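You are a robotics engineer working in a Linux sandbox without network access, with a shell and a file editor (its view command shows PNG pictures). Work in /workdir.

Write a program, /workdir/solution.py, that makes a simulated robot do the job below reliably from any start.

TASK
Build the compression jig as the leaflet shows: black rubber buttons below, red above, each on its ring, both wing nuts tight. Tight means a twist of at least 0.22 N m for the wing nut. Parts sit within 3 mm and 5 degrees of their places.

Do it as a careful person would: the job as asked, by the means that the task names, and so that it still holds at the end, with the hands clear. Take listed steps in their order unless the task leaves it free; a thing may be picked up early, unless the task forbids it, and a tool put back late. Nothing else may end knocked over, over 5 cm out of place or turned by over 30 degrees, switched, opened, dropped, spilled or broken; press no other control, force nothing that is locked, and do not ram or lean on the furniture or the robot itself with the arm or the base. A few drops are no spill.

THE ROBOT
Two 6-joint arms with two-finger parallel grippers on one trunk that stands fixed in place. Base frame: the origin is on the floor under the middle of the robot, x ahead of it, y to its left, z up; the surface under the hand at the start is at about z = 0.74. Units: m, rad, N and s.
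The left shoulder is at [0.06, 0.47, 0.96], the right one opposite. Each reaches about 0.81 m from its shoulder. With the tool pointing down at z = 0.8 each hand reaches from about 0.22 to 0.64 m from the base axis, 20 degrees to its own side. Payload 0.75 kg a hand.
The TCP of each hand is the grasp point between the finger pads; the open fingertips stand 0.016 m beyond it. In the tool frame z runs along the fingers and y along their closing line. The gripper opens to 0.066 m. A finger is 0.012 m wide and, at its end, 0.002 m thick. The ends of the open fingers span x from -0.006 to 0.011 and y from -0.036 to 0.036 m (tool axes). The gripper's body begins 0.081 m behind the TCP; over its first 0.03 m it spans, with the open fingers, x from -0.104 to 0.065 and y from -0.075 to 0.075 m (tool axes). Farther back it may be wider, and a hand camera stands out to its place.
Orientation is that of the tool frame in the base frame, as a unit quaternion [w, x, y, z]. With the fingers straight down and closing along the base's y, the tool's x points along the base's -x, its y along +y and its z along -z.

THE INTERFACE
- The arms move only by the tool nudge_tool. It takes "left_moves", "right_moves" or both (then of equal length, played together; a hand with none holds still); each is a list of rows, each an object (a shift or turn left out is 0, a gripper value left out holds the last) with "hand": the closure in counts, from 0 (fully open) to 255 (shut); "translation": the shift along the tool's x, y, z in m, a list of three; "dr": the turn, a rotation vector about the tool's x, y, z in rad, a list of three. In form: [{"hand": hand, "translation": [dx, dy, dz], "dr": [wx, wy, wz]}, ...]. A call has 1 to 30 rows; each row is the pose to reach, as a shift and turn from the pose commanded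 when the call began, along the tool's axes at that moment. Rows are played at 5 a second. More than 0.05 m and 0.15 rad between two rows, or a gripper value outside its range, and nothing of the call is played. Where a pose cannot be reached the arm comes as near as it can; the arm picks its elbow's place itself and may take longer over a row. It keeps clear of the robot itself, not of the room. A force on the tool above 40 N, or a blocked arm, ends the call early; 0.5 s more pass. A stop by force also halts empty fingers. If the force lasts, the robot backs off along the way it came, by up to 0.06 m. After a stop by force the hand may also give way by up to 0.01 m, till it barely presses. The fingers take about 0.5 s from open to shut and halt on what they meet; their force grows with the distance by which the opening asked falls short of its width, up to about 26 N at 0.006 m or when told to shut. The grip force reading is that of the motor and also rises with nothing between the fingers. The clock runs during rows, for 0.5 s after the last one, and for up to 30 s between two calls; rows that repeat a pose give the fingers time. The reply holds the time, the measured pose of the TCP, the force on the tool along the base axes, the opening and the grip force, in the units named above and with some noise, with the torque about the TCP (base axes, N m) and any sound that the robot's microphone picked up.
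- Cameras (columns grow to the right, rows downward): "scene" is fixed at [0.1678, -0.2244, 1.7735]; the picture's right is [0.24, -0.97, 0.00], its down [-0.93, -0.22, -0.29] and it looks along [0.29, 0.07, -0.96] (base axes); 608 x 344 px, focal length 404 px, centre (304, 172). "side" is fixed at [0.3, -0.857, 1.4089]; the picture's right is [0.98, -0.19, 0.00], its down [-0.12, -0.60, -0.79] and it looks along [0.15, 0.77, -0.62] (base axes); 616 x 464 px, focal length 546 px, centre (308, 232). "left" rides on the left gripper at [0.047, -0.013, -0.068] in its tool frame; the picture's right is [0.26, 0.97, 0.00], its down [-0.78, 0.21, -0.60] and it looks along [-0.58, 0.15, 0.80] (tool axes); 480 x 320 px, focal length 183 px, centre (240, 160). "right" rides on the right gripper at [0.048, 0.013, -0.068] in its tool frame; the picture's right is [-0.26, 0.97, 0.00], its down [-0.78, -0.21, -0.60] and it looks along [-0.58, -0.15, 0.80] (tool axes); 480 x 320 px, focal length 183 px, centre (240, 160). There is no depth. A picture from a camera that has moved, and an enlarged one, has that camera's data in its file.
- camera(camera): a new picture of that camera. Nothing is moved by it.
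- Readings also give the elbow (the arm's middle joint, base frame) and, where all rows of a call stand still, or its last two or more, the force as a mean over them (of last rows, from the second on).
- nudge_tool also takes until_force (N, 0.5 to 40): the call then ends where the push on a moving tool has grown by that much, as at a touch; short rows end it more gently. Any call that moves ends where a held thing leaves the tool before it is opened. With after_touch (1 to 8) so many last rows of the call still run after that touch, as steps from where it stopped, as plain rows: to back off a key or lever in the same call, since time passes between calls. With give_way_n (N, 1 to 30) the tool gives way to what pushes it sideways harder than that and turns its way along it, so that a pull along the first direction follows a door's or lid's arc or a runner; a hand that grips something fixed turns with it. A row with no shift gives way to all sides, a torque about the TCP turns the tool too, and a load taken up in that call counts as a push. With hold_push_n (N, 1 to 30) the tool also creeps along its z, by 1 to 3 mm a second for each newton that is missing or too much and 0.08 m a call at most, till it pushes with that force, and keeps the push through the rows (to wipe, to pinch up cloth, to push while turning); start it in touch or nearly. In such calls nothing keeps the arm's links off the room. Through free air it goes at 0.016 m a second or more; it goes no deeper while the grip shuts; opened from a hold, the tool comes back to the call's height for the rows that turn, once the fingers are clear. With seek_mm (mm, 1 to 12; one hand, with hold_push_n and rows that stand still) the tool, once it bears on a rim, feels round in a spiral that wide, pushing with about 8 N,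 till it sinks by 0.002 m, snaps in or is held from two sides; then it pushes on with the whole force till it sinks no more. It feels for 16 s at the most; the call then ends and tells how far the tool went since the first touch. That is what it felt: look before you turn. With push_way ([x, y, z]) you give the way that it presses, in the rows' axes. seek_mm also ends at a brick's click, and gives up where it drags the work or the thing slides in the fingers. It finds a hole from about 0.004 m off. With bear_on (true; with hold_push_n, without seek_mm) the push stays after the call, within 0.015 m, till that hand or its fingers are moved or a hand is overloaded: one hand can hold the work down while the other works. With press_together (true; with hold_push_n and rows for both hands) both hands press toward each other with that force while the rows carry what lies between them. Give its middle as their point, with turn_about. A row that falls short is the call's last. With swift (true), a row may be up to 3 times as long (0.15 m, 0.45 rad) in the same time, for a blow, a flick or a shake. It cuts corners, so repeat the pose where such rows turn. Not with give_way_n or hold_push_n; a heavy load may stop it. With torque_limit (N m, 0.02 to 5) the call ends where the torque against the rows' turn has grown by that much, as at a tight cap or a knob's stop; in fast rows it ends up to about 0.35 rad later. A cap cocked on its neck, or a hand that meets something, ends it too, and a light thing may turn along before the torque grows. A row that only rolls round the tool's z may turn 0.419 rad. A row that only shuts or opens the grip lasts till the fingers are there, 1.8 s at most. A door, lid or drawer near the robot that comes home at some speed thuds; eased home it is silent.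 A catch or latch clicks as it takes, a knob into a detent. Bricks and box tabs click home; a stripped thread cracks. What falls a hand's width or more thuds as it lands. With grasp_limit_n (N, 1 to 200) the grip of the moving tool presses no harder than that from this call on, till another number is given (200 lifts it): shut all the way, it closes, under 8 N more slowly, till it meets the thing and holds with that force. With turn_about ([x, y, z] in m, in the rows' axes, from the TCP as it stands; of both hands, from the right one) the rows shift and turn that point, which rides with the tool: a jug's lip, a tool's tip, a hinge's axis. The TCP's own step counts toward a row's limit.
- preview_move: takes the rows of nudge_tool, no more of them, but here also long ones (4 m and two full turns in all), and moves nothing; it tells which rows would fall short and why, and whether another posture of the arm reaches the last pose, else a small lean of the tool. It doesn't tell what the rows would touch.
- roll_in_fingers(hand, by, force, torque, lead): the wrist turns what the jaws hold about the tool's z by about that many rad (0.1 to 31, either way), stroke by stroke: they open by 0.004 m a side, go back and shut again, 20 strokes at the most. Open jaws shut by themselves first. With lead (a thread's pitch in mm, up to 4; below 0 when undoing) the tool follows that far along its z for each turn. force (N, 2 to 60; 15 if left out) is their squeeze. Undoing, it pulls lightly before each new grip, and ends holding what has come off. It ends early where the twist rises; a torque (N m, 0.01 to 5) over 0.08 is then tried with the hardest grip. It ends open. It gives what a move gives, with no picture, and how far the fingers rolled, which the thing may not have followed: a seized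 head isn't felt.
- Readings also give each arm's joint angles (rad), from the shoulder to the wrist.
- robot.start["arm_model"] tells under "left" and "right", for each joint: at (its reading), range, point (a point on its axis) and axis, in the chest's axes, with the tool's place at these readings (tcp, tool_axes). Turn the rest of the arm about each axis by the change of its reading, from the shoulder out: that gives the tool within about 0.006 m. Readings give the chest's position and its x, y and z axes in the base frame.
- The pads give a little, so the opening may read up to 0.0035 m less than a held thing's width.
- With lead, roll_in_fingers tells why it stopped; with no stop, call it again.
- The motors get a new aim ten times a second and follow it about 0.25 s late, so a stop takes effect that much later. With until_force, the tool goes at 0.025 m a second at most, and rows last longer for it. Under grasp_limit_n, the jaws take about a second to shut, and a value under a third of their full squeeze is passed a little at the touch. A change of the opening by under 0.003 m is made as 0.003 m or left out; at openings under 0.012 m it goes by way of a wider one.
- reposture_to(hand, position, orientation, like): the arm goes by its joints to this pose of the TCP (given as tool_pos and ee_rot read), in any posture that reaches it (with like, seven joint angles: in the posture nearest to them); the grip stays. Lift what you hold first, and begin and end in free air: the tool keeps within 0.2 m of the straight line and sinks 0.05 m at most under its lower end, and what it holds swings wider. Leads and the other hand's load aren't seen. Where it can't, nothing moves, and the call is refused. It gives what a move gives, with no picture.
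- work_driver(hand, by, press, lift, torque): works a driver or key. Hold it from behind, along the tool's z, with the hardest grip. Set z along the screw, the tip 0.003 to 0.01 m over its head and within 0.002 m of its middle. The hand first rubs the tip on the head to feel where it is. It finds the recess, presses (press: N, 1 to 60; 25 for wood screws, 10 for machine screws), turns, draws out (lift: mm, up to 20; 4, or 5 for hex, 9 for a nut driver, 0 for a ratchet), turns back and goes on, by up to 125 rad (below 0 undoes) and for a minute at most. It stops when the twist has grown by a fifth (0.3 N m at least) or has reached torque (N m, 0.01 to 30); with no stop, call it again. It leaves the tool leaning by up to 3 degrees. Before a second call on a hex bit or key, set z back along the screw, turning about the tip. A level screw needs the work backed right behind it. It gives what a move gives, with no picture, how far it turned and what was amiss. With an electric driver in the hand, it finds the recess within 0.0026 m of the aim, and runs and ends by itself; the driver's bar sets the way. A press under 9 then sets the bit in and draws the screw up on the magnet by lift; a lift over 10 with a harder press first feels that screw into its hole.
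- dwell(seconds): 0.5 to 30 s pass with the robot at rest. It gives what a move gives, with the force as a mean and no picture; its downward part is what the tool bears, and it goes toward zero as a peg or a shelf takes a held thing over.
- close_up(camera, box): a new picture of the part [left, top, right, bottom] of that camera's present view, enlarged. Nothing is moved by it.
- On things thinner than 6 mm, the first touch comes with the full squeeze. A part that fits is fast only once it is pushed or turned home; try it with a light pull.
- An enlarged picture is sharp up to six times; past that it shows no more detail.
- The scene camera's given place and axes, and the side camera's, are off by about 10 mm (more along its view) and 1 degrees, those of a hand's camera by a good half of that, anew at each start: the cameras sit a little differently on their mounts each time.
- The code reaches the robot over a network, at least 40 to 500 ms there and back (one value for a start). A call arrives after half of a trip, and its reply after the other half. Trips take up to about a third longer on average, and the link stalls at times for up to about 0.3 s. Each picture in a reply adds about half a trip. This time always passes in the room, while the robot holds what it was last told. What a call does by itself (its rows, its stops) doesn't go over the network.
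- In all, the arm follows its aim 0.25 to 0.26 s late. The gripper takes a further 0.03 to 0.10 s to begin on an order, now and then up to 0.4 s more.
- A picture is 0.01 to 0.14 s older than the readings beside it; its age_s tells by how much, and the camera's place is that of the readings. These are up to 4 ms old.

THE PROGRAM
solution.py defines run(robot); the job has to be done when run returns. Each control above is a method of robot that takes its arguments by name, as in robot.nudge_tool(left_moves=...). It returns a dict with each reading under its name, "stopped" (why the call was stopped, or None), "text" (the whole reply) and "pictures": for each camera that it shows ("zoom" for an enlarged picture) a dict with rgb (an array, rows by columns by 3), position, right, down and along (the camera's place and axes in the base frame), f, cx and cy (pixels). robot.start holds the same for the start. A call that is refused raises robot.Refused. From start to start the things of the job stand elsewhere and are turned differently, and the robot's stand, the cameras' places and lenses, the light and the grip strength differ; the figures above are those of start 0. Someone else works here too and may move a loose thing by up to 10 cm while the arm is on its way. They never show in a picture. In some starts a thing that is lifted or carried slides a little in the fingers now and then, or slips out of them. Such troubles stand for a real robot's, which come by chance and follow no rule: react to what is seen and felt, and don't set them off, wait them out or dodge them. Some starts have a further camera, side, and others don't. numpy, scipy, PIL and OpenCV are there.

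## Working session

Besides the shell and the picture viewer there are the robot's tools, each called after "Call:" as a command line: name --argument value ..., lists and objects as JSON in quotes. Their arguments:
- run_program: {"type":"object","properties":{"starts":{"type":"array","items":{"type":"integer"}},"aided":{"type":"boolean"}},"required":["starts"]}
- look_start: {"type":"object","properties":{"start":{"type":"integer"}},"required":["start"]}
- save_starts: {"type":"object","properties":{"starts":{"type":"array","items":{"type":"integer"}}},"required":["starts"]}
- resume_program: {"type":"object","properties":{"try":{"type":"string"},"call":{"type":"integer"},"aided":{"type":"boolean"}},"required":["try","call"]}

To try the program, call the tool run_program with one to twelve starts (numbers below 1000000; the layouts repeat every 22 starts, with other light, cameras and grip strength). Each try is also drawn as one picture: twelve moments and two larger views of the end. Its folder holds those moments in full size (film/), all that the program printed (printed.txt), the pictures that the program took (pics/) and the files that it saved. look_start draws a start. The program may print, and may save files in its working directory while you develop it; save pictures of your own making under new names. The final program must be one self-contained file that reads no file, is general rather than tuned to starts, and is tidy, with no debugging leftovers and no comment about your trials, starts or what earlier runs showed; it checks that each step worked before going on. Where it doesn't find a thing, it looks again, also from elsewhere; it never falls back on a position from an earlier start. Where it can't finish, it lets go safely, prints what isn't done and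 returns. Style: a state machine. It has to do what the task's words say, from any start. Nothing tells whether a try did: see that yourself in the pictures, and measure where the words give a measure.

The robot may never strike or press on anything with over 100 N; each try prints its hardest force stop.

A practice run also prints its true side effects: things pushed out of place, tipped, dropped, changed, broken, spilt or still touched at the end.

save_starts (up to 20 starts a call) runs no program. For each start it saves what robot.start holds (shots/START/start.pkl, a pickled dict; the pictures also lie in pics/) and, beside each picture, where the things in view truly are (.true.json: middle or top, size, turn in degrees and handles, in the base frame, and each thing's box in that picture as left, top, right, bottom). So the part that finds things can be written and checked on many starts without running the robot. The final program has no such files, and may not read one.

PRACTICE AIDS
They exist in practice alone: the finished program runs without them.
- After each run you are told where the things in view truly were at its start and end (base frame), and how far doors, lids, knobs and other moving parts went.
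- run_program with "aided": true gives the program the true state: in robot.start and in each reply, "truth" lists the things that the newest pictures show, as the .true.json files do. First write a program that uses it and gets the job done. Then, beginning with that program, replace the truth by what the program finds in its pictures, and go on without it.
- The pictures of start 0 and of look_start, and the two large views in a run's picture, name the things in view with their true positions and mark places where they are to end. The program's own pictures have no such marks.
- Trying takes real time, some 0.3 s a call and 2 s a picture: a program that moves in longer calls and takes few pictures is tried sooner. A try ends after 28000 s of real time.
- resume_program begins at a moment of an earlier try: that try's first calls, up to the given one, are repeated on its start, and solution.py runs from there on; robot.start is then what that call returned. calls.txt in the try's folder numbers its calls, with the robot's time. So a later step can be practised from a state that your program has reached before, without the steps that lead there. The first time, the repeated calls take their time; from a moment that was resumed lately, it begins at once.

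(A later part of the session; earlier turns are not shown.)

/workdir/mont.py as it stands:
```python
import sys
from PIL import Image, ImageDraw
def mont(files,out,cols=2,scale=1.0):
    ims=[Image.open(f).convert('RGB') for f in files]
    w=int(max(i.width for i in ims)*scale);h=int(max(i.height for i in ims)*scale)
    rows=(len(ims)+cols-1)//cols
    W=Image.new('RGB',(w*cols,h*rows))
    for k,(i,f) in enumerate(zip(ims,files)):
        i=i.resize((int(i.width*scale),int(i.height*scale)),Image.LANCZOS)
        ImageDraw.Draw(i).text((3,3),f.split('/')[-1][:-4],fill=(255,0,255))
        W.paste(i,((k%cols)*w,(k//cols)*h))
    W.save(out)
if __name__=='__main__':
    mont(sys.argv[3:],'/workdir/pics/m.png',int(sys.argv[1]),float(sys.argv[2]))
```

Call:
run_program --starts '[2,24,46,15,37,59,18,40,62,19,41,63]' --aided true

```text
start 2: the program ran to its end; ended at 203 s after 125 calls; force stops 0; side effects: none; picture: runs/030_start2/film.png
truly, at the start (base frame, m): compression jig base middle [0.536, -0.12, 0.79], turned 87.0 degrees; brass spacer middle [0.666, -0.115, 0.745], turned -5.0 degrees; brass spacer middle [0.373, 0.206, 0.757], turned 5.0 degrees; black rubber button middle [0.423, -0.064, 0.758], turned -176.0 degrees; black rubber button middle [0.665, -0.419, 0.753], turned 6.0 degrees; black rubber button middle [0.617, -0.449, 0.753], turned -88.0 degrees; pressure plate middle [0.515, 0.14, 0.766], turned -90.0 degrees; brass spacer middle [0.413, 0.226, 0.757], turned 21.0 degrees; brass spacer middle [0.391, 0.114, 0.757], turned -131.0 degrees; red rubber button middle [0.398, -0.196, 0.758], turned 115.0 degrees; red rubber button middle [0.415, 0.024, 0.758], turned 77.0 degrees; red rubber button middle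 [0.36, -0.096, 0.758], turned -107.0 degrees; pressure plate middle [0.6, 0.14, 0.766], turned -90.0 degrees; thick washer middle [0.58, -0.25, 0.762], turned -90.0 degrees; thick washer middle [0.58, -0.31, 0.762], turned -90.0 degrees; wing nut middle [0.608, -0.355, 0.76], turned -76.0 degrees
truly, at the end (base frame, m): compression jig base middle [0.536, -0.12, 0.79], turned 87.0 degrees; brass spacer middle [0.503, 0.012, 0.757], turned 20.0 degrees; brass spacer middle [0.373, 0.206, 0.757], turned 5.0 degrees; black rubber button middle [0.423, -0.064, 0.758], turned -176.0 degrees; black rubber button middle [0.535, -0.318, 0.758], turned 18.0 degrees; black rubber button middle [0.545, -0.406, 0.758], turned 1.0 degrees; pressure plate middle [0.515, 0.14, 0.766], turned -90.0 degrees; brass spacer middle [0.413, 0.226, 0.757], turned 21.0 degrees; brass spacer middle [0.391, 0.114, 0.757], turned -131.0 degrees; red rubber button middle [0.398, -0.196, 0.758], turned 115.0 degrees; red rubber button middle [0.415, 0.024, 0.758], turned 77.0 degrees; red rubber button middle [0.36, -0.096, 0.758], turned -107.0 degrees; pressure plate middle [0.6, 0.14, 0.766], turned -90.0 degrees; thick washer middle [0.58, -0.25, 0.762], turned -90.0 degrees; thick washer middle [0.58, -0.31, 0.762], turned -90.0 degrees; wing nut middle [0.608, -0.353, 0.76], turned -76.0 degrees
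setback in fetch: the fingers do not get down to the black

start 24: the program ran to its end; ended at 240 s after 133 calls; force stops 0; side effects: none; picture: runs/030_start24/film.png
truly, at the start (base frame, m): compression jig base middle [0.536, -0.12, 0.79], turned 87.0 degrees; brass spacer middle [0.666, -0.115, 0.745], turned -5.0 degrees; brass spacer middle [0.373, 0.206, 0.757], turned 5.0 degrees; black rubber button middle [0.423, -0.064, 0.758], turned -176.0 degrees; black rubber button middle [0.665, -0.419, 0.753], turned 6.0 degrees; black rubber button middle [0.617, -0.449, 0.753], turned -88.0 degrees; pressure plate middle [0.515, 0.14, 0.766], turned -90.0 degrees; brass spacer middle [0.413, 0.226, 0.757], turned 21.0 degrees; brass spacer middle [0.391, 0.114, 0.757], turned -131.0 degrees; red rubber button middle [0.398, -0.196, 0.758], turned 115.0 degrees; red rubber button middle [0.415, 0.024, 0.758], turned 77.0 degrees; red rubber button middle [0.36, -0.096, 0.758], turned -107.0 degrees; pressure plate middle [0.6, 0.14, 0.766], turned -90.0 degrees; thick washer middle [0.58, -0.25, 0.762], turned -90.0 degrees; thick washer middle [0.58, -0.31, 0.762], turned -90.0 degrees; wing nut middle [0.608, -0.355, 0.76], turned -76.0 degrees
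truly, at the end (base frame, m): compression jig base middle [0.536, -0.12, 0.79], turned 87.0 degrees; brass spacer middle [0.415, -0.109, 0.757], turned -1.0 degrees; brass spacer middle [0.373, 0.206, 0.757], turned 5.0 degrees; black rubber button middle [0.423, -0.064, 0.758], turned -176.0 degrees; black rubber button middle [0.553, -0.351, 0.758], turned 18.0 degrees; black rubber button middle [0.625, -0.403, 0.758], turned -16.0 degrees; pressure plate middle [0.515, 0.14, 0.766], turned -90.0 degrees; brass spacer middle [0.413, 0.226, 0.757], turned 21.0 degrees; brass spacer middle [0.391, 0.114, 0.757], turned -131.0 degrees; red rubber button middle [0.398, -0.196, 0.758], turned 115.0 degrees; red rubber button middle [0.415, 0.024, 0.758], turned 77.0 degrees; red rubber button middle [0.36, -0.096, 0.758], turned -107.0 degrees; pressure plate middle [0.6, 0.14, 0.766], turned -90.0 degrees; thick washer middle [0.58, -0.25, 0.762], turned -90.0 degrees; thick washer middle [0.58, -0.31, 0.762], turned -90.0 degrees; wing nut middle [0.608, -0.353, 0.76], turned -76.0 degrees
setback in fetch: the right arm was stopped: stopped in row 2 (right hand): the held thing left the tool; the commanded pose is now the measured one

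start 46: the program ran to its end; ended at 206 s after 106 calls; force stops 0; side effects: none; picture: runs/030_start46/film.png
truly, at the start (base frame, m): compression jig base middle [0.536, -0.12, 0.79], turned 87.0 degrees; brass spacer middle [0.666, -0.115, 0.745], turned -5.0 degrees; brass spacer middle [0.373, 0.206, 0.757], turned 5.0 degrees; black rubber button middle [0.423, -0.064, 0.758], turned -176.0 degrees; black rubber button middle [0.665, -0.419, 0.753], turned 6.0 degrees; black rubber button middle [0.617, -0.449, 0.753], turned -88.0 degrees; pressure plate middle [0.515, 0.14, 0.766], turned -90.0 degrees; brass spacer middle [0.413, 0.226, 0.757], turned 21.0 degrees; brass spacer middle [0.391, 0.114, 0.757], turned -131.0 degrees; red rubber button middle [0.398, -0.196, 0.758], turned 115.0 degrees; red rubber button middle [0.415, 0.024, 0.758], turned 77.0 degrees; red rubber button middle [0.36, -0.096, 0.758], turned -107.0 degrees; pressure plate middle [0.6, 0.14, 0.766], turned -90.0 degrees; thick washer middle [0.58, -0.25, 0.762], turned -90.0 degrees; thick washer middle [0.58, -0.31, 0.762], turned -90.0 degrees; wing nut middle [0.608, -0.355, 0.76], turned -76.0 degrees
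truly, at the end (base frame, m): compression jig base middle [0.536, -0.12, 0.79], turned 87.0 degrees; brass spacer middle [0.472, -0.068, 0.757], turned 17.0 degrees; brass spacer middle [0.373, 0.206, 0.757], turned 5.0 degrees; black rubber button middle [0.423, -0.064, 0.758], turned -176.0 degrees; black rubber button middle [0.546, -0.342, 0.758], turned 18.0 degrees; black rubber button middle [0.594, -0.405, 0.758], turned 0.0 degrees; pressure plate middle [0.515, 0.14, 0.766], turned -90.0 degrees; brass spacer middle [0.413, 0.226, 0.757], turned 21.0 degrees; brass spacer middle [0.391, 0.114, 0.757], turned -131.0 degrees; red rubber button middle [0.398, -0.196, 0.758], turned 115.0 degrees; red rubber button middle [0.415, 0.024, 0.758], turned 77.0 degrees; red rubber button middle [0.36, -0.096, 0.758], turned -107.0 degrees; pressure plate middle [0.6, 0.14, 0.766], turned -90.0 degrees; thick washer middle [0.58, -0.25, 0.762], turned -90.0 degrees; thick washer middle [0.58, -0.31, 0.762], turned -90.0 degrees; wing nut middle [0.608, -0.353, 0.76], turned -76.0 degrees

start 15: the program ran to its end; ended at 227 s after 136 calls; force stops 0; side effects: none; picture: runs/030_start15/film.png
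truly, at the start (base frame, m): compression jig base middle [0.531, -0.178, 0.79], turned -177.0 degrees; brass spacer middle [0.52, -0.076, 0.757], turned -56.0 degrees; brass spacer middle [0.354, 0.125, 0.757], turned -149.0 degrees; black rubber button middle [0.461, -0.046, 0.758], turned 77.0 degrees; black rubber button middle [0.369, -0.424, 0.758], turned 78.0 degrees; black rubber button middle [0.342, -0.364, 0.758], turned 23.0 degrees; pressure plate middle [0.515, 0.14, 0.766], turned -90.0 degrees; brass spacer middle [0.387, 0.226, 0.757], turned 127.0 degrees; brass spacer middle [0.445, 0.12, 0.757], turned -97.0 degrees; red rubber button middle [0.445, -0.106, 0.758], turned -26.0 degrees; red rubber button middle [0.343, -0.298, 0.758], turned 24.0 degrees; red rubber button middle [0.662, -0.323, 0.754], turned -17.0 degrees; pressure plate middle [0.6, 0.14, 0.766], turned -90.0 degrees; thick washer middle [0.58, -0.25, 0.762], turned -90.0 degrees; thick washer middle [0.58, -0.31, 0.762], turned -90.0 degrees; wing nut middle [0.48, -0.38, 0.76], turned -145.0 degrees
truly, at the end (base frame, m): compression jig base middle [0.531, -0.178, 0.79], turned -177.0 degrees; brass spacer middle [0.52, -0.076, 0.757], turned -56.0 degrees; brass spacer middle [0.354, 0.125, 0.757], turned -149.0 degrees; black rubber button middle [0.461, -0.046, 0.758], turned 77.0 degrees; black rubber button middle [0.369, -0.424, 0.758], turned 78.0 degrees; black rubber button middle [0.523, -0.35, 0.758], turned 23.0 degrees; pressure plate middle [0.515, 0.14, 0.766], turned -90.0 degrees; brass spacer middle [0.387, 0.226, 0.757], turned 127.0 degrees; brass spacer middle [0.445, 0.12, 0.757], turned -97.0 degrees; red rubber button middle [0.445, -0.106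, 0.758], turned -26.0 degrees; red rubber button middle [0.366, 0.009, 0.758], turned 24.0 degrees; red rubber button middle [0.63, -0.282, 0.758], turned 3.0 degrees; pressure plate middle [0.6, 0.14, 0.766], turned -90.0 degrees; thick washer middle [0.58, -0.25, 0.762], turned -90.0 degrees; thick washer middle [0.58, -0.31, 0.762], turned -90.0 degrees; wing nut middle [0.482, -0.379, 0.76], turned -145.0 degrees
setback in set_down: the right arm was stopped: stopped in row 6 (right hand): the held thing left the tool; the commanded pose is now the measured one

start 37: the program ran to its end; ended at 225 s after 130 calls; force stops 0; side effects: none; picture: runs/030_start37/film.png
truly, at the start (base frame, m): compression jig base middle [0.531, -0.178, 0.79], turned -177.0 degrees; brass spacer middle [0.52, -0.076, 0.757], turned -56.0 degrees; brass spacer middle [0.354, 0.125, 0.757], turned -149.0 degrees; black rubber button middle [0.461, -0.046, 0.758], turned 77.0 degrees; black rubber button middle [0.369, -0.424, 0.758], turned 78.0 degrees; black rubber button middle [0.342, -0.364, 0.758], turned 23.0 degrees; pressure plate middle [0.515, 0.14, 0.766], turned -90.0 degrees; brass spacer middle [0.387, 0.226, 0.757], turned 127.0 degrees; brass spacer middle [0.445, 0.12, 0.757], turned -97.0 degrees; red rubber button middle [0.445, -0.106, 0.758], turned -26.0 degrees; red rubber button middle [0.343, -0.298, 0.758], turned 24.0 degrees; red rubber button middle [0.662, -0.323, 0.754], turned -17.0 degrees; pressure plate middle [0.6, 0.14, 0.766], turned -90.0 degrees; thick washer middle [0.58, -0.25, 0.762], turned -90.0 degrees; thick washer middle [0.58, -0.31, 0.762], turned -90.0 degrees; wing nut middle [0.48, -0.38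, 0.76], turned -145.0 degrees
truly, at the end (base frame, m): compression jig base middle [0.531, -0.178, 0.79], turned -177.0 degrees; brass spacer middle [0.52, -0.076, 0.757], turned -56.0 degrees; brass spacer middle [0.354, 0.125, 0.757], turned -149.0 degrees; black rubber button middle [0.461, -0.046, 0.758], turned 77.0 degrees; black rubber button middle [0.369, -0.424, 0.758], turned 78.0 degrees; black rubber button middle [0.396, -0.388, 0.758], turned 23.0 degrees; pressure plate middle [0.515, 0.14, 0.766], turned -90.0 degrees; brass spacer middle [0.387, 0.226, 0.757], turned 127.0 degrees; brass spacer middle [0.445, 0.12, 0.757], turned -97.0 degrees; red rubber button middle [0.445, -0.106, 0.758], turned -26.0 degrees; red rubber button middle [0.367, -0.002, 0.758], turned 24.0 degrees; red rubber button middle [0.614, -0.335, 0.758], turned 3.0 degrees; pressure plate middle [0.6, 0.14, 0.766], turned -90.0 degrees; thick washer middle [0.58, -0.25, 0.762], turned -90.0 degrees; thick washer middle [0.58, -0.31, 0.762], turned -90.0 degrees; wing nut middle [0.482, -0.379, 0.76], turned -145.0 degrees

start 59: the program ran to its end; ended at 297 s after 158 calls; force stops 0; side effects: none; picture: runs/030_start59/film.png
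truly, at the start (base frame, m): compression jig base middle [0.531, -0.178, 0.79], turned -177.0 degrees; brass spacer middle [0.52, -0.076, 0.757], turned -56.0 degrees; brass spacer middle [0.354, 0.125, 0.757], turned -149.0 degrees; black rubber button middle [0.461, -0.046, 0.758], turned 77.0 degrees; black rubber button middle [0.369, -0.424, 0.758], turned 78.0 degrees; black rubber button middle [0.342, -0.364, 0.758], turned 23.0 degrees; pressure plate middle [0.515, 0.14, 0.766], turned -90.0 degrees; brass spacer middle [0.387, 0.226, 0.757], turned 127.0 degrees; brass spacer middle [0.445, 0.12, 0.757], turned -97.0 degrees; red rubber button middle [0.445, -0.106, 0.758], turned -26.0 degrees; red rubber button middle [0.343, -0.298, 0.758], turned 24.0 degrees; red rubber button middle [0.662, -0.323, 0.754], turned -17.0 degrees; pressure plate middle [0.6, 0.14, 0.766], turned -90.0 degrees; thick washer middle [0.58, -0.25, 0.762], turned -90.0 degrees; thick washer middle [0.58, -0.31, 0.762], turned -90.0 degrees; wing nut middle [0.48, -0.38, 0.76], turned -145.0 degrees
truly, at the end (base frame, m): compression jig base middle [0.531, -0.178, 0.79], turned -177.0 degrees; brass spacer middle [0.52, -0.076, 0.757], turned -56.0 degrees; brass spacer middle [0.354, 0.125, 0.757], turned -148.0 degrees; black rubber button middle [0.461, -0.046, 0.758], turned 77.0 degrees; black rubber button middle [0.369, -0.424, 0.758], turned 78.0 degrees; black rubber button middle [0.387, -0.381, 0.758], turned 24.0 degrees; pressure plate middle [0.515, 0.14, 0.766], turned -90.0 degrees; brass spacer middle [0.387, 0.226, 0.757], turned 127.0 degrees; brass spacer middle [0.445, 0.12, 0.757], turned -97.0 degrees; red rubber button middle [0.445, -0.106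, 0.758], turned -26.0 degrees; red rubber button middle [0.597, -0.412, 0.758], turned 24.0 degrees; red rubber button middle [0.613, -0.337, 0.758], turned 3.0 degrees; pressure plate middle [0.6, 0.14, 0.766], turned -90.0 degrees; thick washer middle [0.58, -0.25, 0.762], turned -90.0 degrees; thick washer middle [0.58, -0.31, 0.762], turned -90.0 degrees; wing nut middle [0.482, -0.379, 0.76], turned -145.0 degrees
setback in fetch: the fingers have missed the nut
setback in fetch: no way is found to pick up the nut
setback in fetch: no way is found to pick up the nut

start 18: the program ran to its end; ended at 173 s after 95 calls; force stops 0; side effects: none; picture: runs/030_start18/film.png
truly, at the start (base frame, m): compression jig base middle [0.354, -0.116, 0.79], turned -106.0 degrees; brass spacer middle [0.545, 0.318, 0.751], turned 59.0 degrees; brass spacer middle [0.462, 0.295, 0.757], turned 168.0 degrees; black rubber button middle [0.48, -0.029, 0.758], turned 93.0 degrees; black rubber button middle [0.465, -0.263, 0.758], turned 99.0 degrees; black rubber button middle [0.663, -0.219, 0.753], turned -9.0 degrees; pressure plate middle [0.515, 0.19, 0.766], turned -90.0 degrees; brass spacer middle [0.411, 0.179, 0.757], turned -133.0 degrees; brass spacer middle [0.361, 0.197, 0.757], turned -39.0 degrees; red rubber button middle [0.509, -0.168, 0.758], turned -116.0 degrees; red rubber button middle [0.608, -0.374, 0.758], turned 66.0 degrees; red rubber button middle [0.53, -0.29, 0.758], turned 0.0 degrees; pressure plate middle [0.6, 0.19, 0.766], turned -90.0 degrees; thick washer middle [0.58, -0.2, 0.762], turned -90.0 degrees; thick washer middle [0.58, -0.26, 0.762], turned -90.0 degrees; wing nut middle [0.533, -0.369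, 0.76], turned 155.0 degrees
truly, at the end (base frame, m): compression jig base middle [0.354, -0.116, 0.79], turned -106.0 degrees; brass spacer middle [0.46, 0.25, 0.757], turned -39.0 degrees; brass spacer middle [0.462, 0.295, 0.757], turned 168.0 degrees; black rubber button middle [0.48, -0.029, 0.758], turned 93.0 degrees; black rubber button middle [0.465, -0.263, 0.758], turned 99.0 degrees; black rubber button middle [0.627, -0.14, 0.758], turned 22.0 degrees; pressure plate middle [0.515, 0.19, 0.766], turned -90.0 degrees; brass spacer middle [0.411, 0.179, 0.757], turned -133.0 degrees; brass spacer middle [0.361, 0.197, 0.757], turned -39.0 degrees; red rubber button middle [0.509, -0.168, 0.758], turned -116.0 degrees; red rubber button middle [0.608, -0.374, 0.758], turned 66.0 degrees; red rubber button middle [0.53, -0.29, 0.758], turned 0.0 degrees; pressure plate middle [0.6, 0.19, 0.766], turned -90.0 degrees; thick washer middle [0.58, -0.2, 0.762], turned -90.0 degrees; thick washer middle [0.58, -0.26, 0.762], turned -90.0 degrees; wing nut middle [0.531, -0.368, 0.76], turned 156.0 degrees

start 40: the program ran to its end; ended at 192 s after 95 calls; force stops 0; side effects: none; picture: runs/030_start40/film.png
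truly, at the start (base frame, m): compression jig base middle [0.354, -0.116, 0.79], turned -106.0 degrees; brass spacer middle [0.545, 0.318, 0.751], turned 59.0 degrees; brass spacer middle [0.462, 0.295, 0.757], turned 168.0 degrees; black rubber button middle [0.48, -0.029, 0.758], turned 93.0 degrees; black rubber button middle [0.465, -0.263, 0.758], turned 99.0 degrees; black rubber button middle [0.663, -0.219, 0.753], turned -9.0 degrees; pressure plate middle [0.515, 0.19, 0.766], turned -90.0 degrees; brass spacer middle [0.411, 0.179, 0.757], turned -133.0 degrees; brass spacer middle [0.361, 0.197, 0.757], turned -39.0 degrees; red rubber button middle [0.509, -0.168, 0.758], turned -116.0 degrees; red rubber button middle [0.608, -0.374, 0.758], turned 66.0 degrees; red rubber button middle [0.53, -0.29, 0.758], turned 0.0 degrees; pressure plate middle [0.6, 0.19, 0.766], turned -90.0 degrees; thick washer middle [0.58, -0.2, 0.762], turned -90.0 degrees; thick washer middle [0.58, -0.26, 0.762], turned -90.0 degrees; wing nut middle [0.533, -0.369, 0.76], turned 155.0 degrees
truly, at the end (base frame, m): compression jig base middle [0.354, -0.116, 0.79], turned -106.0 degrees; brass spacer middle [0.463, 0.251, 0.757], turned -54.0 degrees; brass spacer middle [0.462, 0.295, 0.757], turned 168.0 degrees; black rubber button middle [0.48, -0.029, 0.758], turned 93.0 degrees; black rubber button middle [0.465, -0.263, 0.758], turned 99.0 degrees; black rubber button middle [0.623, -0.138, 0.758], turned 21.0 degrees; pressure plate middle [0.515, 0.19, 0.766], turned -90.0 degrees; brass spacer middle [0.411, 0.179, 0.757], turned -133.0 degrees; brass spacer middle [0.361, 0.197, 0.757], turned -39.0 degrees; red rubber button middle [0.509, -0.168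, 0.758], turned -116.0 degrees; red rubber button middle [0.608, -0.374, 0.758], turned 66.0 degrees; red rubber button middle [0.53, -0.29, 0.758], turned 0.0 degrees; pressure plate middle [0.6, 0.19, 0.766], turned -90.0 degrees; thick washer middle [0.58, -0.2, 0.762], turned -90.0 degrees; thick washer middle [0.58, -0.26, 0.762], turned -90.0 degrees; wing nut middle [0.531, -0.368, 0.76], turned 156.0 degrees

start 62: the program ran to its end; ended at 161 s after 96 calls; force stops 0; side effects: none; picture: runs/030_start62/film.png
truly, at the start (base frame, m): compression jig base middle [0.354, -0.116, 0.79], turned -106.0 degrees; brass spacer middle [0.545, 0.318, 0.751], turned 59.0 degrees; brass spacer middle [0.462, 0.295, 0.757], turned 168.0 degrees; black rubber button middle [0.48, -0.029, 0.758], turned 93.0 degrees; black rubber button middle [0.465, -0.263, 0.758], turned 99.0 degrees; black rubber button middle [0.663, -0.219, 0.753], turned -9.0 degrees; pressure plate middle [0.515, 0.19, 0.766], turned -90.0 degrees; brass spacer middle [0.411, 0.179, 0.757], turned -133.0 degrees; brass spacer middle [0.361, 0.197, 0.757], turned -39.0 degrees; red rubber button middle [0.509, -0.168, 0.758], turned -116.0 degrees; red rubber button middle [0.608, -0.374, 0.758], turned 66.0 degrees; red rubber button middle [0.53, -0.29, 0.758], turned 0.0 degrees; pressure plate middle [0.6, 0.19, 0.766], turned -90.0 degrees; thick washer middle [0.58, -0.2, 0.762], turned -90.0 degrees; thick washer middle [0.58, -0.26, 0.762], turned -90.0 degrees; wing nut middle [0.533, -0.369, 0.76], turned 155.0 degrees
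truly, at the end (base frame, m): compression jig base middle [0.354, -0.116, 0.79], turned -106.0 degrees; brass spacer middle [0.358, 0.156, 0.757], turned 82.0 degrees; brass spacer middle [0.462, 0.295, 0.757], turned 168.0 degrees; black rubber button middle [0.48, -0.029, 0.758], turned 93.0 degrees; black rubber button middle [0.465, -0.263, 0.758], turned 99.0 degrees; black rubber button middle [0.627, -0.181, 0.758], turned 21.0 degrees; pressure plate middle [0.515, 0.19, 0.766], turned -90.0 degrees; brass spacer middle [0.411, 0.179, 0.757], turned -133.0 degrees; brass spacer middle [0.361, 0.197, 0.757], turned -39.0 degrees; red rubber button middle [0.509, -0.168, 0.758], turned -116.0 degrees; red rubber button middle [0.608, -0.374, 0.758], turned 66.0 degrees; red rubber button middle [0.53, -0.29, 0.758], turned 0.0 degrees; pressure plate middle [0.6, 0.19, 0.766], turned -90.0 degrees; thick washer middle [0.58, -0.2, 0.762], turned -90.0 degrees; thick washer middle [0.58, -0.26, 0.762], turned -90.0 degrees; wing nut middle [0.531, -0.368, 0.76], turned 156.0 degrees

start 19: the program ran to its end; ended at 454 s after 191 calls; force stops 0; side effects: none; picture: runs/030_start19/film.png
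truly, at the start (base frame, m): compression jig base middle [0.495, -0.1, 0.79], turned -1.0 degrees; brass spacer middle [0.324, -0.061, 0.757], turned 99.0 degrees; brass spacer middle [0.358, 0.056, 0.757], turned -118.0 degrees; black rubber button middle [0.351, -0.297, 0.758], turned -128.0 degrees; black rubber button middle [0.589, -0.487, 0.758], turned -40.0 degrees; black rubber button middle [0.429, -0.481, 0.758], turned -12.0 degrees; pressure plate middle [0.465, 0.09, 0.766], turned -90.0 degrees; brass spacer middle [0.336, 0.176, 0.757], turned -74.0 degrees; brass spacer middle [0.307, 0.046, 0.757], turned 48.0 degrees; red rubber button middle [0.347, -0.14, 0.758], turned -133.0 degrees; red rubber button middle [0.611, -0.409, 0.754], turned 142.0 degrees; red rubber button middle [0.342, -0.353, 0.758], turned 164.0 degrees; pressure plate middle [0.55, 0.09, 0.766], turned -90.0 degrees; thick washer middle [0.53, -0.3, 0.762], turned -90.0 degrees; thick washer middle [0.53, -0.36, 0.762], turned -90.0 degrees; wing nut middle [0.597, -0.193, 0.76], turned 173.0 degrees
truly, at the end (base frame, m): compression jig base middle [0.495, -0.1, 0.79], turned -1.0 degrees; brass spacer middle [0.324, -0.061, 0.757], turned 99.0 degrees; brass spacer middle [0.358, 0.056, 0.757], turned -118.0 degrees; black rubber button middle [0.351, -0.297, 0.758], turned -128.0 degrees; black rubber button middle [0.489, -0.369, 0.758], turned -40.0 degrees; black rubber button middle [0.386, -0.371, 0.758], turned -11.0 degrees; pressure plate middle [0.465, 0.09, 0.766], turned -90.0 degrees; brass spacer middle [0.336, 0.176, 0.757], turned -74.0 degrees; brass spacer middle [0.307, 0.046, 0.757], turned 48.0 degrees; red rubber button middle [0.347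, -0.14, 0.758], turned -133.0 degrees; red rubber button middle [0.549, -0.17, 0.758], turned -178.0 degrees; red rubber button middle [0.342, -0.353, 0.758], turned 164.0 degrees; pressure plate middle [0.55, 0.09, 0.766], turned -90.0 degrees; thick washer middle [0.53, -0.3, 0.762], turned -90.0 degrees; thick washer middle [0.53, -0.36, 0.762], turned -90.0 degrees; wing nut middle [0.476, -0.252, 0.76], turned -157.0 degrees
setback in fetch: the fingers have missed the nut
setback in fetch: no way is found to pick up the nut
setback in fetch: no way is found to pick up the nut
setback in fetch: no way is found to pick up the nut

start 41: the program ran to its end; ended at 609 s after 256 calls; force stops 0; side effects: none; picture: runs/030_start41/film.png
truly, at the start (base frame, m): compression jig base middle [0.495, -0.1, 0.79], turned -1.0 degrees; brass spacer middle [0.324, -0.061, 0.757], turned 99.0 degrees; brass spacer middle [0.358, 0.056, 0.757], turned -118.0 degrees; black rubber button middle [0.351, -0.297, 0.758], turned -128.0 degrees; black rubber button middle [0.589, -0.487, 0.758], turned -40.0 degrees; black rubber button middle [0.429, -0.481, 0.758], turned -12.0 degrees; pressure plate middle [0.465, 0.09, 0.766], turned -90.0 degrees; brass spacer middle [0.336, 0.176, 0.757], turned -74.0 degrees; brass spacer middle [0.307, 0.046, 0.757], turned 48.0 degrees; red rubber button middle [0.347, -0.14, 0.758], turned -133.0 degrees; red rubber button middle [0.611, -0.409, 0.754], turned 142.0 degrees; red rubber button middle [0.342, -0.353, 0.758], turned 164.0 degrees; pressure plate middle [0.55, 0.09, 0.766], turned -90.0 degrees; thick washer middle [0.53, -0.3, 0.762], turned -90.0 degrees; thick washer middle [0.53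, -0.36, 0.762], turned -90.0 degrees; wing nut middle [0.597, -0.193, 0.76], turned 173.0 degrees
truly, at the end (base frame, m): compression jig base middle [0.495, -0.1, 0.79], turned -1.0 degrees; brass spacer middle [0.324, -0.061, 0.757], turned 99.0 degrees; brass spacer middle [0.358, 0.056, 0.757], turned -118.0 degrees; black rubber button middle [0.351, -0.297, 0.758], turned -128.0 degrees; black rubber button middle [0.392, -0.375, 0.758], turned -41.0 degrees; black rubber button middle [0.46, -0.372, 0.758], turned -12.0 degrees; pressure plate middle [0.465, 0.09, 0.766], turned -90.0 degrees; brass spacer middle [0.336, 0.176, 0.757], turned -74.0 degrees; brass spacer middle [0.307, 0.046, 0.757], turned 48.0 degrees; red rubber button middle [0.347, -0.14, 0.758], turned -133.0 degrees; red rubber button middle [0.405, 0.104, 0.758], turned -148.0 degrees; red rubber button middle [0.342, -0.353, 0.758], turned 164.0 degrees; pressure plate middle [0.55, 0.09, 0.766], turned -90.0 degrees; thick washer middle [0.53, -0.3, 0.762], turned -90.0 degrees; thick washer middle [0.53, -0.36, 0.762], turned -90.0 degrees; wing nut middle [0.476, -0.246, 0.76], turned -155.0 degrees
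setback in fetch: the fingers have missed the nut
setback in fetch: the fingers have missed the nut
setback in fetch: no way is found to pick up the nut
setback in fetch: no way is found to pick up the nut
setback in fetch: no way is found to pick up the nut
setback in fetch: no way is found to pick up the nut
setback in fetch: no way is found to pick up the nut

start 63: the program ran to its end; ended at 601 s after 232 calls; force stops 0; side effects: none; picture: runs/030_start63/film.png
truly, at the start (base frame, m): compression jig base middle [0.495, -0.1, 0.79], turned -1.0 degrees; brass spacer middle [0.324, -0.061, 0.757], turned 99.0 degrees; brass spacer middle [0.358, 0.056, 0.757], turned -118.0 degrees; black rubber button middle [0.351, -0.297, 0.758], turned -128.0 degrees; black rubber button middle [0.589, -0.487, 0.758], turned -40.0 degrees; black rubber button middle [0.429, -0.481, 0.758], turned -12.0 degrees; pressure plate middle [0.465, 0.09, 0.766], turned -90.0 degrees; brass spacer middle [0.336, 0.176, 0.757], turned -74.0 degrees; brass spacer middle [0.307, 0.046, 0.757], turned 48.0 degrees; red rubber button middle [0.347, -0.14, 0.758], turned -133.0 degrees; red rubber button middle [0.611, -0.409, 0.754], turned 142.0 degrees; red rubber button middle [0.342, -0.353, 0.758], turned 164.0 degrees; pressure plate middle [0.55, 0.09, 0.766], turned -90.0 degrees; thick washer middle [0.53, -0.3, 0.762], turned -90.0 degrees; thick washer middle [0.53, -0.36, 0.762], turned -90.0 degrees; wing nut middle [0.597, -0.193, 0.76], turned 173.0 degrees
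truly, at the end (base frame, m): compression jig base middle [0.495, -0.1, 0.79], turned -1.0 degrees; brass spacer middle [0.324, -0.061, 0.757], turned 99.0 degrees; brass spacer middle [0.358, 0.056, 0.757], turned -118.0 degrees; black rubber button middle [0.351, -0.297, 0.758], turned -128.0 degrees; black rubber button middle [0.419, -0.374, 0.758], turned -40.0 degrees; black rubber button middle [0.376, -0.383, 0.758], turned -12.0 degrees; pressure plate middle [0.465, 0.09, 0.766], turned -90.0 degrees; brass spacer middle [0.336, 0.176, 0.757], turned -74.0 degrees; brass spacer middle [0.307, 0.046, 0.757], turned 48.0 degrees; red rubber button middle [0.347, -0.14, 0.758], turned -133.0 degrees; red rubber button middle [0.402, 0.072, 0.758], turned -152.0 degrees; red rubber button middle [0.342, -0.353, 0.758], turned 164.0 degrees; pressure plate middle [0.55, 0.09, 0.766], turned -90.0 degrees; thick washer middle [0.53, -0.3, 0.762], turned -90.0 degrees; thick washer middle [0.53, -0.36, 0.762], turned -90.0 degrees; wing nut middle [0.452, -0.221, 0.76], turned -156.0 degrees
setback in fetch: the fingers have missed the nut
setback in fetch: no way is found to pick up the nut
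setback in fetch: no way is found to pick up the nut
setback in fetch: no way is found to pick up the nut
setback in fetch: no way is found to pick up the nut
setback in fetch: no way is found to pick up the nut
setback in fetch: no way is found to pick up the nut
```

```bash
cd /workdir; for s in 15 37 59 19 41 63; do echo == $s; sed -n '/EDGE/,$p' runs/030_start$s/trace.txt | grep "nut\|shut w[01]\?[0-9]\.\|sure" | grep -v "EDGE\|survey" | cut -c1-150 | head -22; done
```

```text
== 15
 172 #102    loose nut trust0.67 [661.3 -65.2 762.1] notruth
 172 #102      sure 0.6682797596023635
 177 #104    loose nut trust0.57 [661.9 -65.  761.7] notruth
 177 #104      sure 0.5653803060111221
 181 #106    loose nut trust0.62 [661.4 -65.1 761.8] notruth
 181 #106      sure 0.616369710874165
 181 #106    take nut right grip scoop[-0.  -0.1 -1. ] w20 sink5 lean-45 q [ 0.7  1.2  0.7 -0.4  0.5  0.6]
 191 #111    shut w19.2 miss [-0.4  1.2 -1.4]
 194 #113    held nut trust0.81 H[ 5.  -0.6 13.9] pitch4 w18.9 notruth
 200 #115    held nut trust0.76 H[ 5.1 -0.6 13.8] pitch12 w18.9 notruth
 205 #117   STOP nudge_tool stopped in row 6 (right hand): the held thing left the tool; the commanded pose is now the measured one
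 205 #117 !! SETBACK the right arm was stopped: stopped in row 6 (right hand): the held thing left the tool; the commanded pose is now the measured on
== 37
 173 #101    loose nut trust0.63 [664.4 -64.5 754.1] notruth
 173 #101      sure 0.6269315347103823
 178 #103    loose nut trust0.86 [662.8 -62.1 757.3] notruth
 182 #105    loose nut trust0.80 [661.8 -64.1 757.7] notruth
 186 #107    loose nut trust0.78 [658.8 -63.9 758.4] notruth
 186 #107    take nut right grip scoop[ 0.2 -0.1 -1. ] w24 sink5 lean-45 q [ 0.7  1.2  0.7 -0.5  0.5  0.6]
 197 #113    shut w10.1 miss [ 1.  -0.7  0.2]
 199 #115    held nut trust0.58 H[12.3 -2.6 12. ] pitch-34 w10.1 notruth
 205 #117    held nut trust0.43 H[12.3 -2.6 12. ] pitch-34 w10.1 notruth
== 59
 176 #105    loose nut trust0.71 [672.8 -54.9 755. ] notruth
 176 #105    take nut right grip scoop[ 1.  -0.2  0.2] w40 sink-1 lean-50 q [ 0.7  1.2  0.7 -0.6  0.4  0.8]
 189 #111    shut w0.0 miss [0.9 0.2 1.6]
 189 #111 !! SETBACK the fingers have missed the nut
 217 #124    loose nut trust0.80 [673.9 -66.5 748.5] notruth
 220 #126    loose nut trust0.80 [674.4 -64.9 748.6] notruth
 220 #126 !! SETBACK no way is found to pick up the nut
 250 #138    loose nut trust0.83 [670.2 -67.1 753.2] notruth
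 255 #140    loose nut trust0.84 [674.1 -66.3 753. ] notruth
 255 #140 !! SETBACK no way is found to pick up the nut
== 19
 202 #98    loose nut trust0.77 [ 601.2 -191.9  760.8] err[1.2 1.1 1.8] tilt90/90
 202 #98    take nut right grip scoop[ 0. -0.  1.] w20 sink5 lean-10 q [ 0.5  1.1  0.8 -0.1  1.2  0.6]
 216 #105    shut w11.0 miss [2.  0.4 1. ]
 219 #107    held nut trust0.82 H[ 4.2  4.5 12.9] pitch39 w11.0 err[ 2.7  1.6 -0.3] tilt87/90
 223 #109    held nut trust0.84 H[ 5.4  5.1 11.3] pitch32 w11.0 err[0.5 0.2 1.5] tilt87/90
 237 #115    loose nut trust0.83 [611.4 -12.7 753.5] notruth
 253 #118    loose nut trust0.86 [605.1 -12.7 752. ] notruth
 253 #118      sure 0.0
 258 #120    loose nut trust0.58 [610.6  -9.2 751.6] notruth
 258 #120      sure 0.5753759565814789
 263 #122    loose nut trust0.57 [607.8  -8.7 748.9] notruth
 263 #122      sure 0.4956261588875596
 263 #122    take nut left grip scoop[-0.4 -0.3 -0.9] w28 sink5 lean-45 q [ 0.8  1.2  0.7 -0.4  0.5  0.5]
 279 #128    shut w0.0 miss [ 1.4 -0.3  2. ]
 279 #128 !! SETBACK the fingers have missed the nut
 311 #141    loose nut trust0.81 [620.7 -33.6 748.1] notruth
 315 #143    loose nut trust0.85 [621.5 -33.  746.5] notruth
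 315 #143 !! SETBACK no way is found to pick up the nut
 348 #155    loose nut trust0.81 [620.5 -33.4 747.8] notruth
 351 #157    loose nut trust0.82 [621.2 -32.9 746.8] notruth
 351 #157 !! SETBACK no way is found to pick up the nut
 389 #169    loose nut trust0.89 [621.4 -33.4 746.5] notruth
== 41
 182 #102    loose nut trust0.81 [ 602.3 -193.4  760. ] err[ 2.3 -0.4  1. ] tilt90/90
 182 #102    take nut right grip scoop[ 0. -0.  1.] w19 sink5 lean-10 q [ 0.5  1.1  0.8 -0.1  1.2  0.6]
 194 #107    shut w11.5 miss [1.1 0.3 0.5]
 196 #109    held nut trust0.83 H[ 5.   4.9 10. ] pitch31 w11.5 err[ 2.6 -0.1  1. ] tilt87/90
 200 #111    held nut trust0.83 H[5.2 5.  9.8] pitch37 w11.5 err[ 1.9 -0.7  1.2] tilt88/90
 213 #118    loose nut trust0.83 [613.1 -14.5 752.5] notruth
 228 #121    loose nut trust0.65 [613.2 -13.5 749.4] notruth
 228 #121      sure 0.6507575383348606
 244 #124    loose nut trust0.84 [613.3 -14.3 751.9] notruth
 258 #127    loose nut trust0.63 [607.   -9.4 752.7] notruth
 258 #127      sure 0.6314738745042394
 263 #129    loose nut trust0.85 [609.6 -12.4 752.8] notruth
 268 #131    loose nut trust0.84 [609.6 -10.6 753.3] notruth
 268 #131    take nut left grip 6 lean-40 q [ 0.7  1.2  0.6  0.3  0.6 -0.5]
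 280 #137    shut w0.0 miss [ 0.6 -0.5  1.7]
 280 #137 !! SETBACK the fingers have missed the nut
 308 #150    loose nut trust0.82 [609.5 -10.5 753.1] notruth
 308 #150    take nut left grip 6 lean-40 q [ 0.7  1.2  0.7  0.3  0.6 -0.5]
 322 #158    shut w0.3 miss [-0.2 -0.3  1.3]
 322 #158 !! SETBACK the fingers have missed the nut
 352 #171    loose nut trust0.80 [615.3 -13.1 750.6] notruth
 359 #173    loose nut trust0.85 [615.2 -13.3 749.7] notruth
== 63
 202 #103    loose nut trust0.81 [ 601.6 -193.1  761.6] err[ 1.6 -0.1  2.6] tilt89/90
 202 #103    take nut right grip scoop[ 0. -0.  1.] w20 sink5 lean-10 q [ 0.5  1.1  0.8 -0.1  1.2  0.6]
 217 #109    shut w12.2 miss [ 0.6 -0.  -1.6]
 219 #111    held nut trust0.80 H[ 4.2  4.4 10.6] pitch31 w12.2 err[ 3.1 -1.1 -0.1] tilt88/90
 224 #113    held nut trust0.85 H[5.2 4.9 9.4] pitch40 w11.8 err[ 2.  -1.1  1.5] tilt88/89
 237 #119    loose nut trust0.83 [612.3 -14.5 752.8] notruth
 253 #122    loose nut trust0.80 [610.  -12.  753.3] notruth
 253 #122    take nut left grip 6 lean-45 q [ 0.7  1.2  0.8  0.5  0.5 -0.6]
 272 #132    shut w0.0 miss [-0.1 -0.3  1.4]
 272 #132 !! SETBACK the fingers have missed the nut
 304 #146    loose nut trust0.86 [620.8 -18.  748.3] notruth
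 308 #148    loose nut trust0.76 [621.5 -18.2 746.9] notruth
 308 #148 !! SETBACK no way is found to pick up the nut
 342 #160    loose nut trust0.76 [621.6 -18.1 748.3] notruth
 348 #162    loose nut trust0.85 [622.5 -17.5 747.1] notruth
 348 #162 !! SETBACK no way is found to pick up the nut
 386 #174    loose nut trust0.89 [617.4 -15.1 755. ] notruth
 391 #176    loose nut trust0.83 [619.  -17.1 750.5] notruth
 409 #180    loose nut trust0.80 [621.  -17.9 748.1] notruth
 409 #180 !! SETBACK no way is found to pick up the nut
 454 #192    loose nut trust0.88 [619.3 -16.2 753. ] notruth
 469 #195    loose nut trust0.82 [621.6 -17.7 747.5] notruth
```

```bash
cd /workdir && python mont.py 4 0.75 runs/030_start59/s0105_loose_nut.jpg runs/030_start59/s0126_loose_nut.jpg runs/030_start19/s0115_loose_nut.jpg runs/030_start19/s0122_loose_nut.jpg runs/030_start19/s0143_loose_nut.jpg runs/030_start41/s0118_loose_nut.jpg runs/030_start41/s0131_loose_nut.jpg runs/030_start41/s0173_loose_nut.jpg runs/030_start63/s0119_loose_nut.jpg runs/030_start63/s0122_loose_nut.jpg runs/030_start63/s0146_loose_nut.jpg runs/030_start15/s0106_loose_nut.jpg; sed -n '/#12[2-9] /p;/#13[0-2] /p' runs/030_start63/trace.txt | cut -c1-140; grep "^12[3-9]\|^13[0-2]" runs/030_start63/full.txt | cut -c1-200
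```

```text
 253 #122    loose nut trust0.80 [610.  -12.  753.3] notruth
 253 #122    take nut left grip 6 lean-45 q [ 0.7  1.2  0.8  0.5  0.5 -0.6]
 262 #126    settled [-0.9  0.3 -1.6 -0.8 -0.  -0.1]
 267 #129    settled [-0.2 -0.4  1.7 -0.4 -0.2  0.1]
 272 #132    shut w0.0 miss [-0.1 -0.3  1.4]
 272 #132 !! SETBACK the fingers have missed the nut
 272 #132 RECOVER
123 257.4 l 7 p [600.5, 11.2, 780.3] F [4.0, -2.6, -1.6] T [0.07, 0.11, -0.11] w 24.1 q [0.646, 1.133, 0.0, 0.805, 0.438, 0.511, -0.602] 
124 258.9 l 4 p [596.6, 8.9, 778.8] F [1.5, -1.6, -2.0] T [0.06, 0.03, -0.12] w 24.1 q [0.649, 1.133, 0.0, 0.812, 0.456, 0.515, -0.62] 
125 260.6 l 4 p [596.0, 8.0, 778.1] F [12.2, -8.9, -3.6] T [0.04, 0.02, 0.0] w 24.1 q [0.649, 1.129, 0.0, 0.824, 0.482, 0.501, -0.632] 
126 262.2 l 4 p [595.8, 7.2, 780.3] F [-2.5, 2.8, -0.6] T [-0.06, -0.11, -0.01] w 24.1 q [0.649, 1.126, 0.0, 0.827, 0.494, 0.497, -0.649] 
127 264.2 l 6 p [596.5, 7.1, 771.9] F [-4.3, 4.2, 1.1] T [-0.04, -0.07, -0.02] w 24.3 q [0.651, 1.148, 0.0, 0.808, 0.468, 0.496, -0.623] 
128 265.8 l 4 p [596.6, 6.7, 771.6] F [-0.9, 0.4, -0.8] T [-0.05, 0.03, -0.01] w 24.3 q [0.651, 1.147, 0.0, 0.812, 0.476, 0.487, -0.634] 
129 267.4 l 4 p [596.6, 6.3, 771.8] F [-3.4, 1.5, 0.6] T [-0.02, -0.11, 0.11] w 24.1 q [0.651, 1.147, 0.0, 0.812, 0.476, 0.487, -0.635] 
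130 269.0 l 4 p [596.8, 6.2, 771.6] F [-6.1, 3.9, -0.1] T [-0.09, -0.07, 0.04] w 24.1 q [0.653, 1.148, 0.0, 0.81, 0.476, 0.487, -0.637] 
131 270.6 l 1 p [596.6, 6.4, 771.4] F [-2.8, 1.9, 0.7] T [-0.11, -0.07, 0.14] w 0.0 q [0.653, 1.148, 0.0, 0.81, 0.473, 0.489, -0.628] 
132 271.5 l 1 p [596.7, 6.4, 771.5] F [-3.2, 1.7, 0.3] T [-0.07, -0.07, 0.15] w 0.0 q [0.653, 1.148, 0.0, 0.81, 0.473, 0.489, -0.628] 
```

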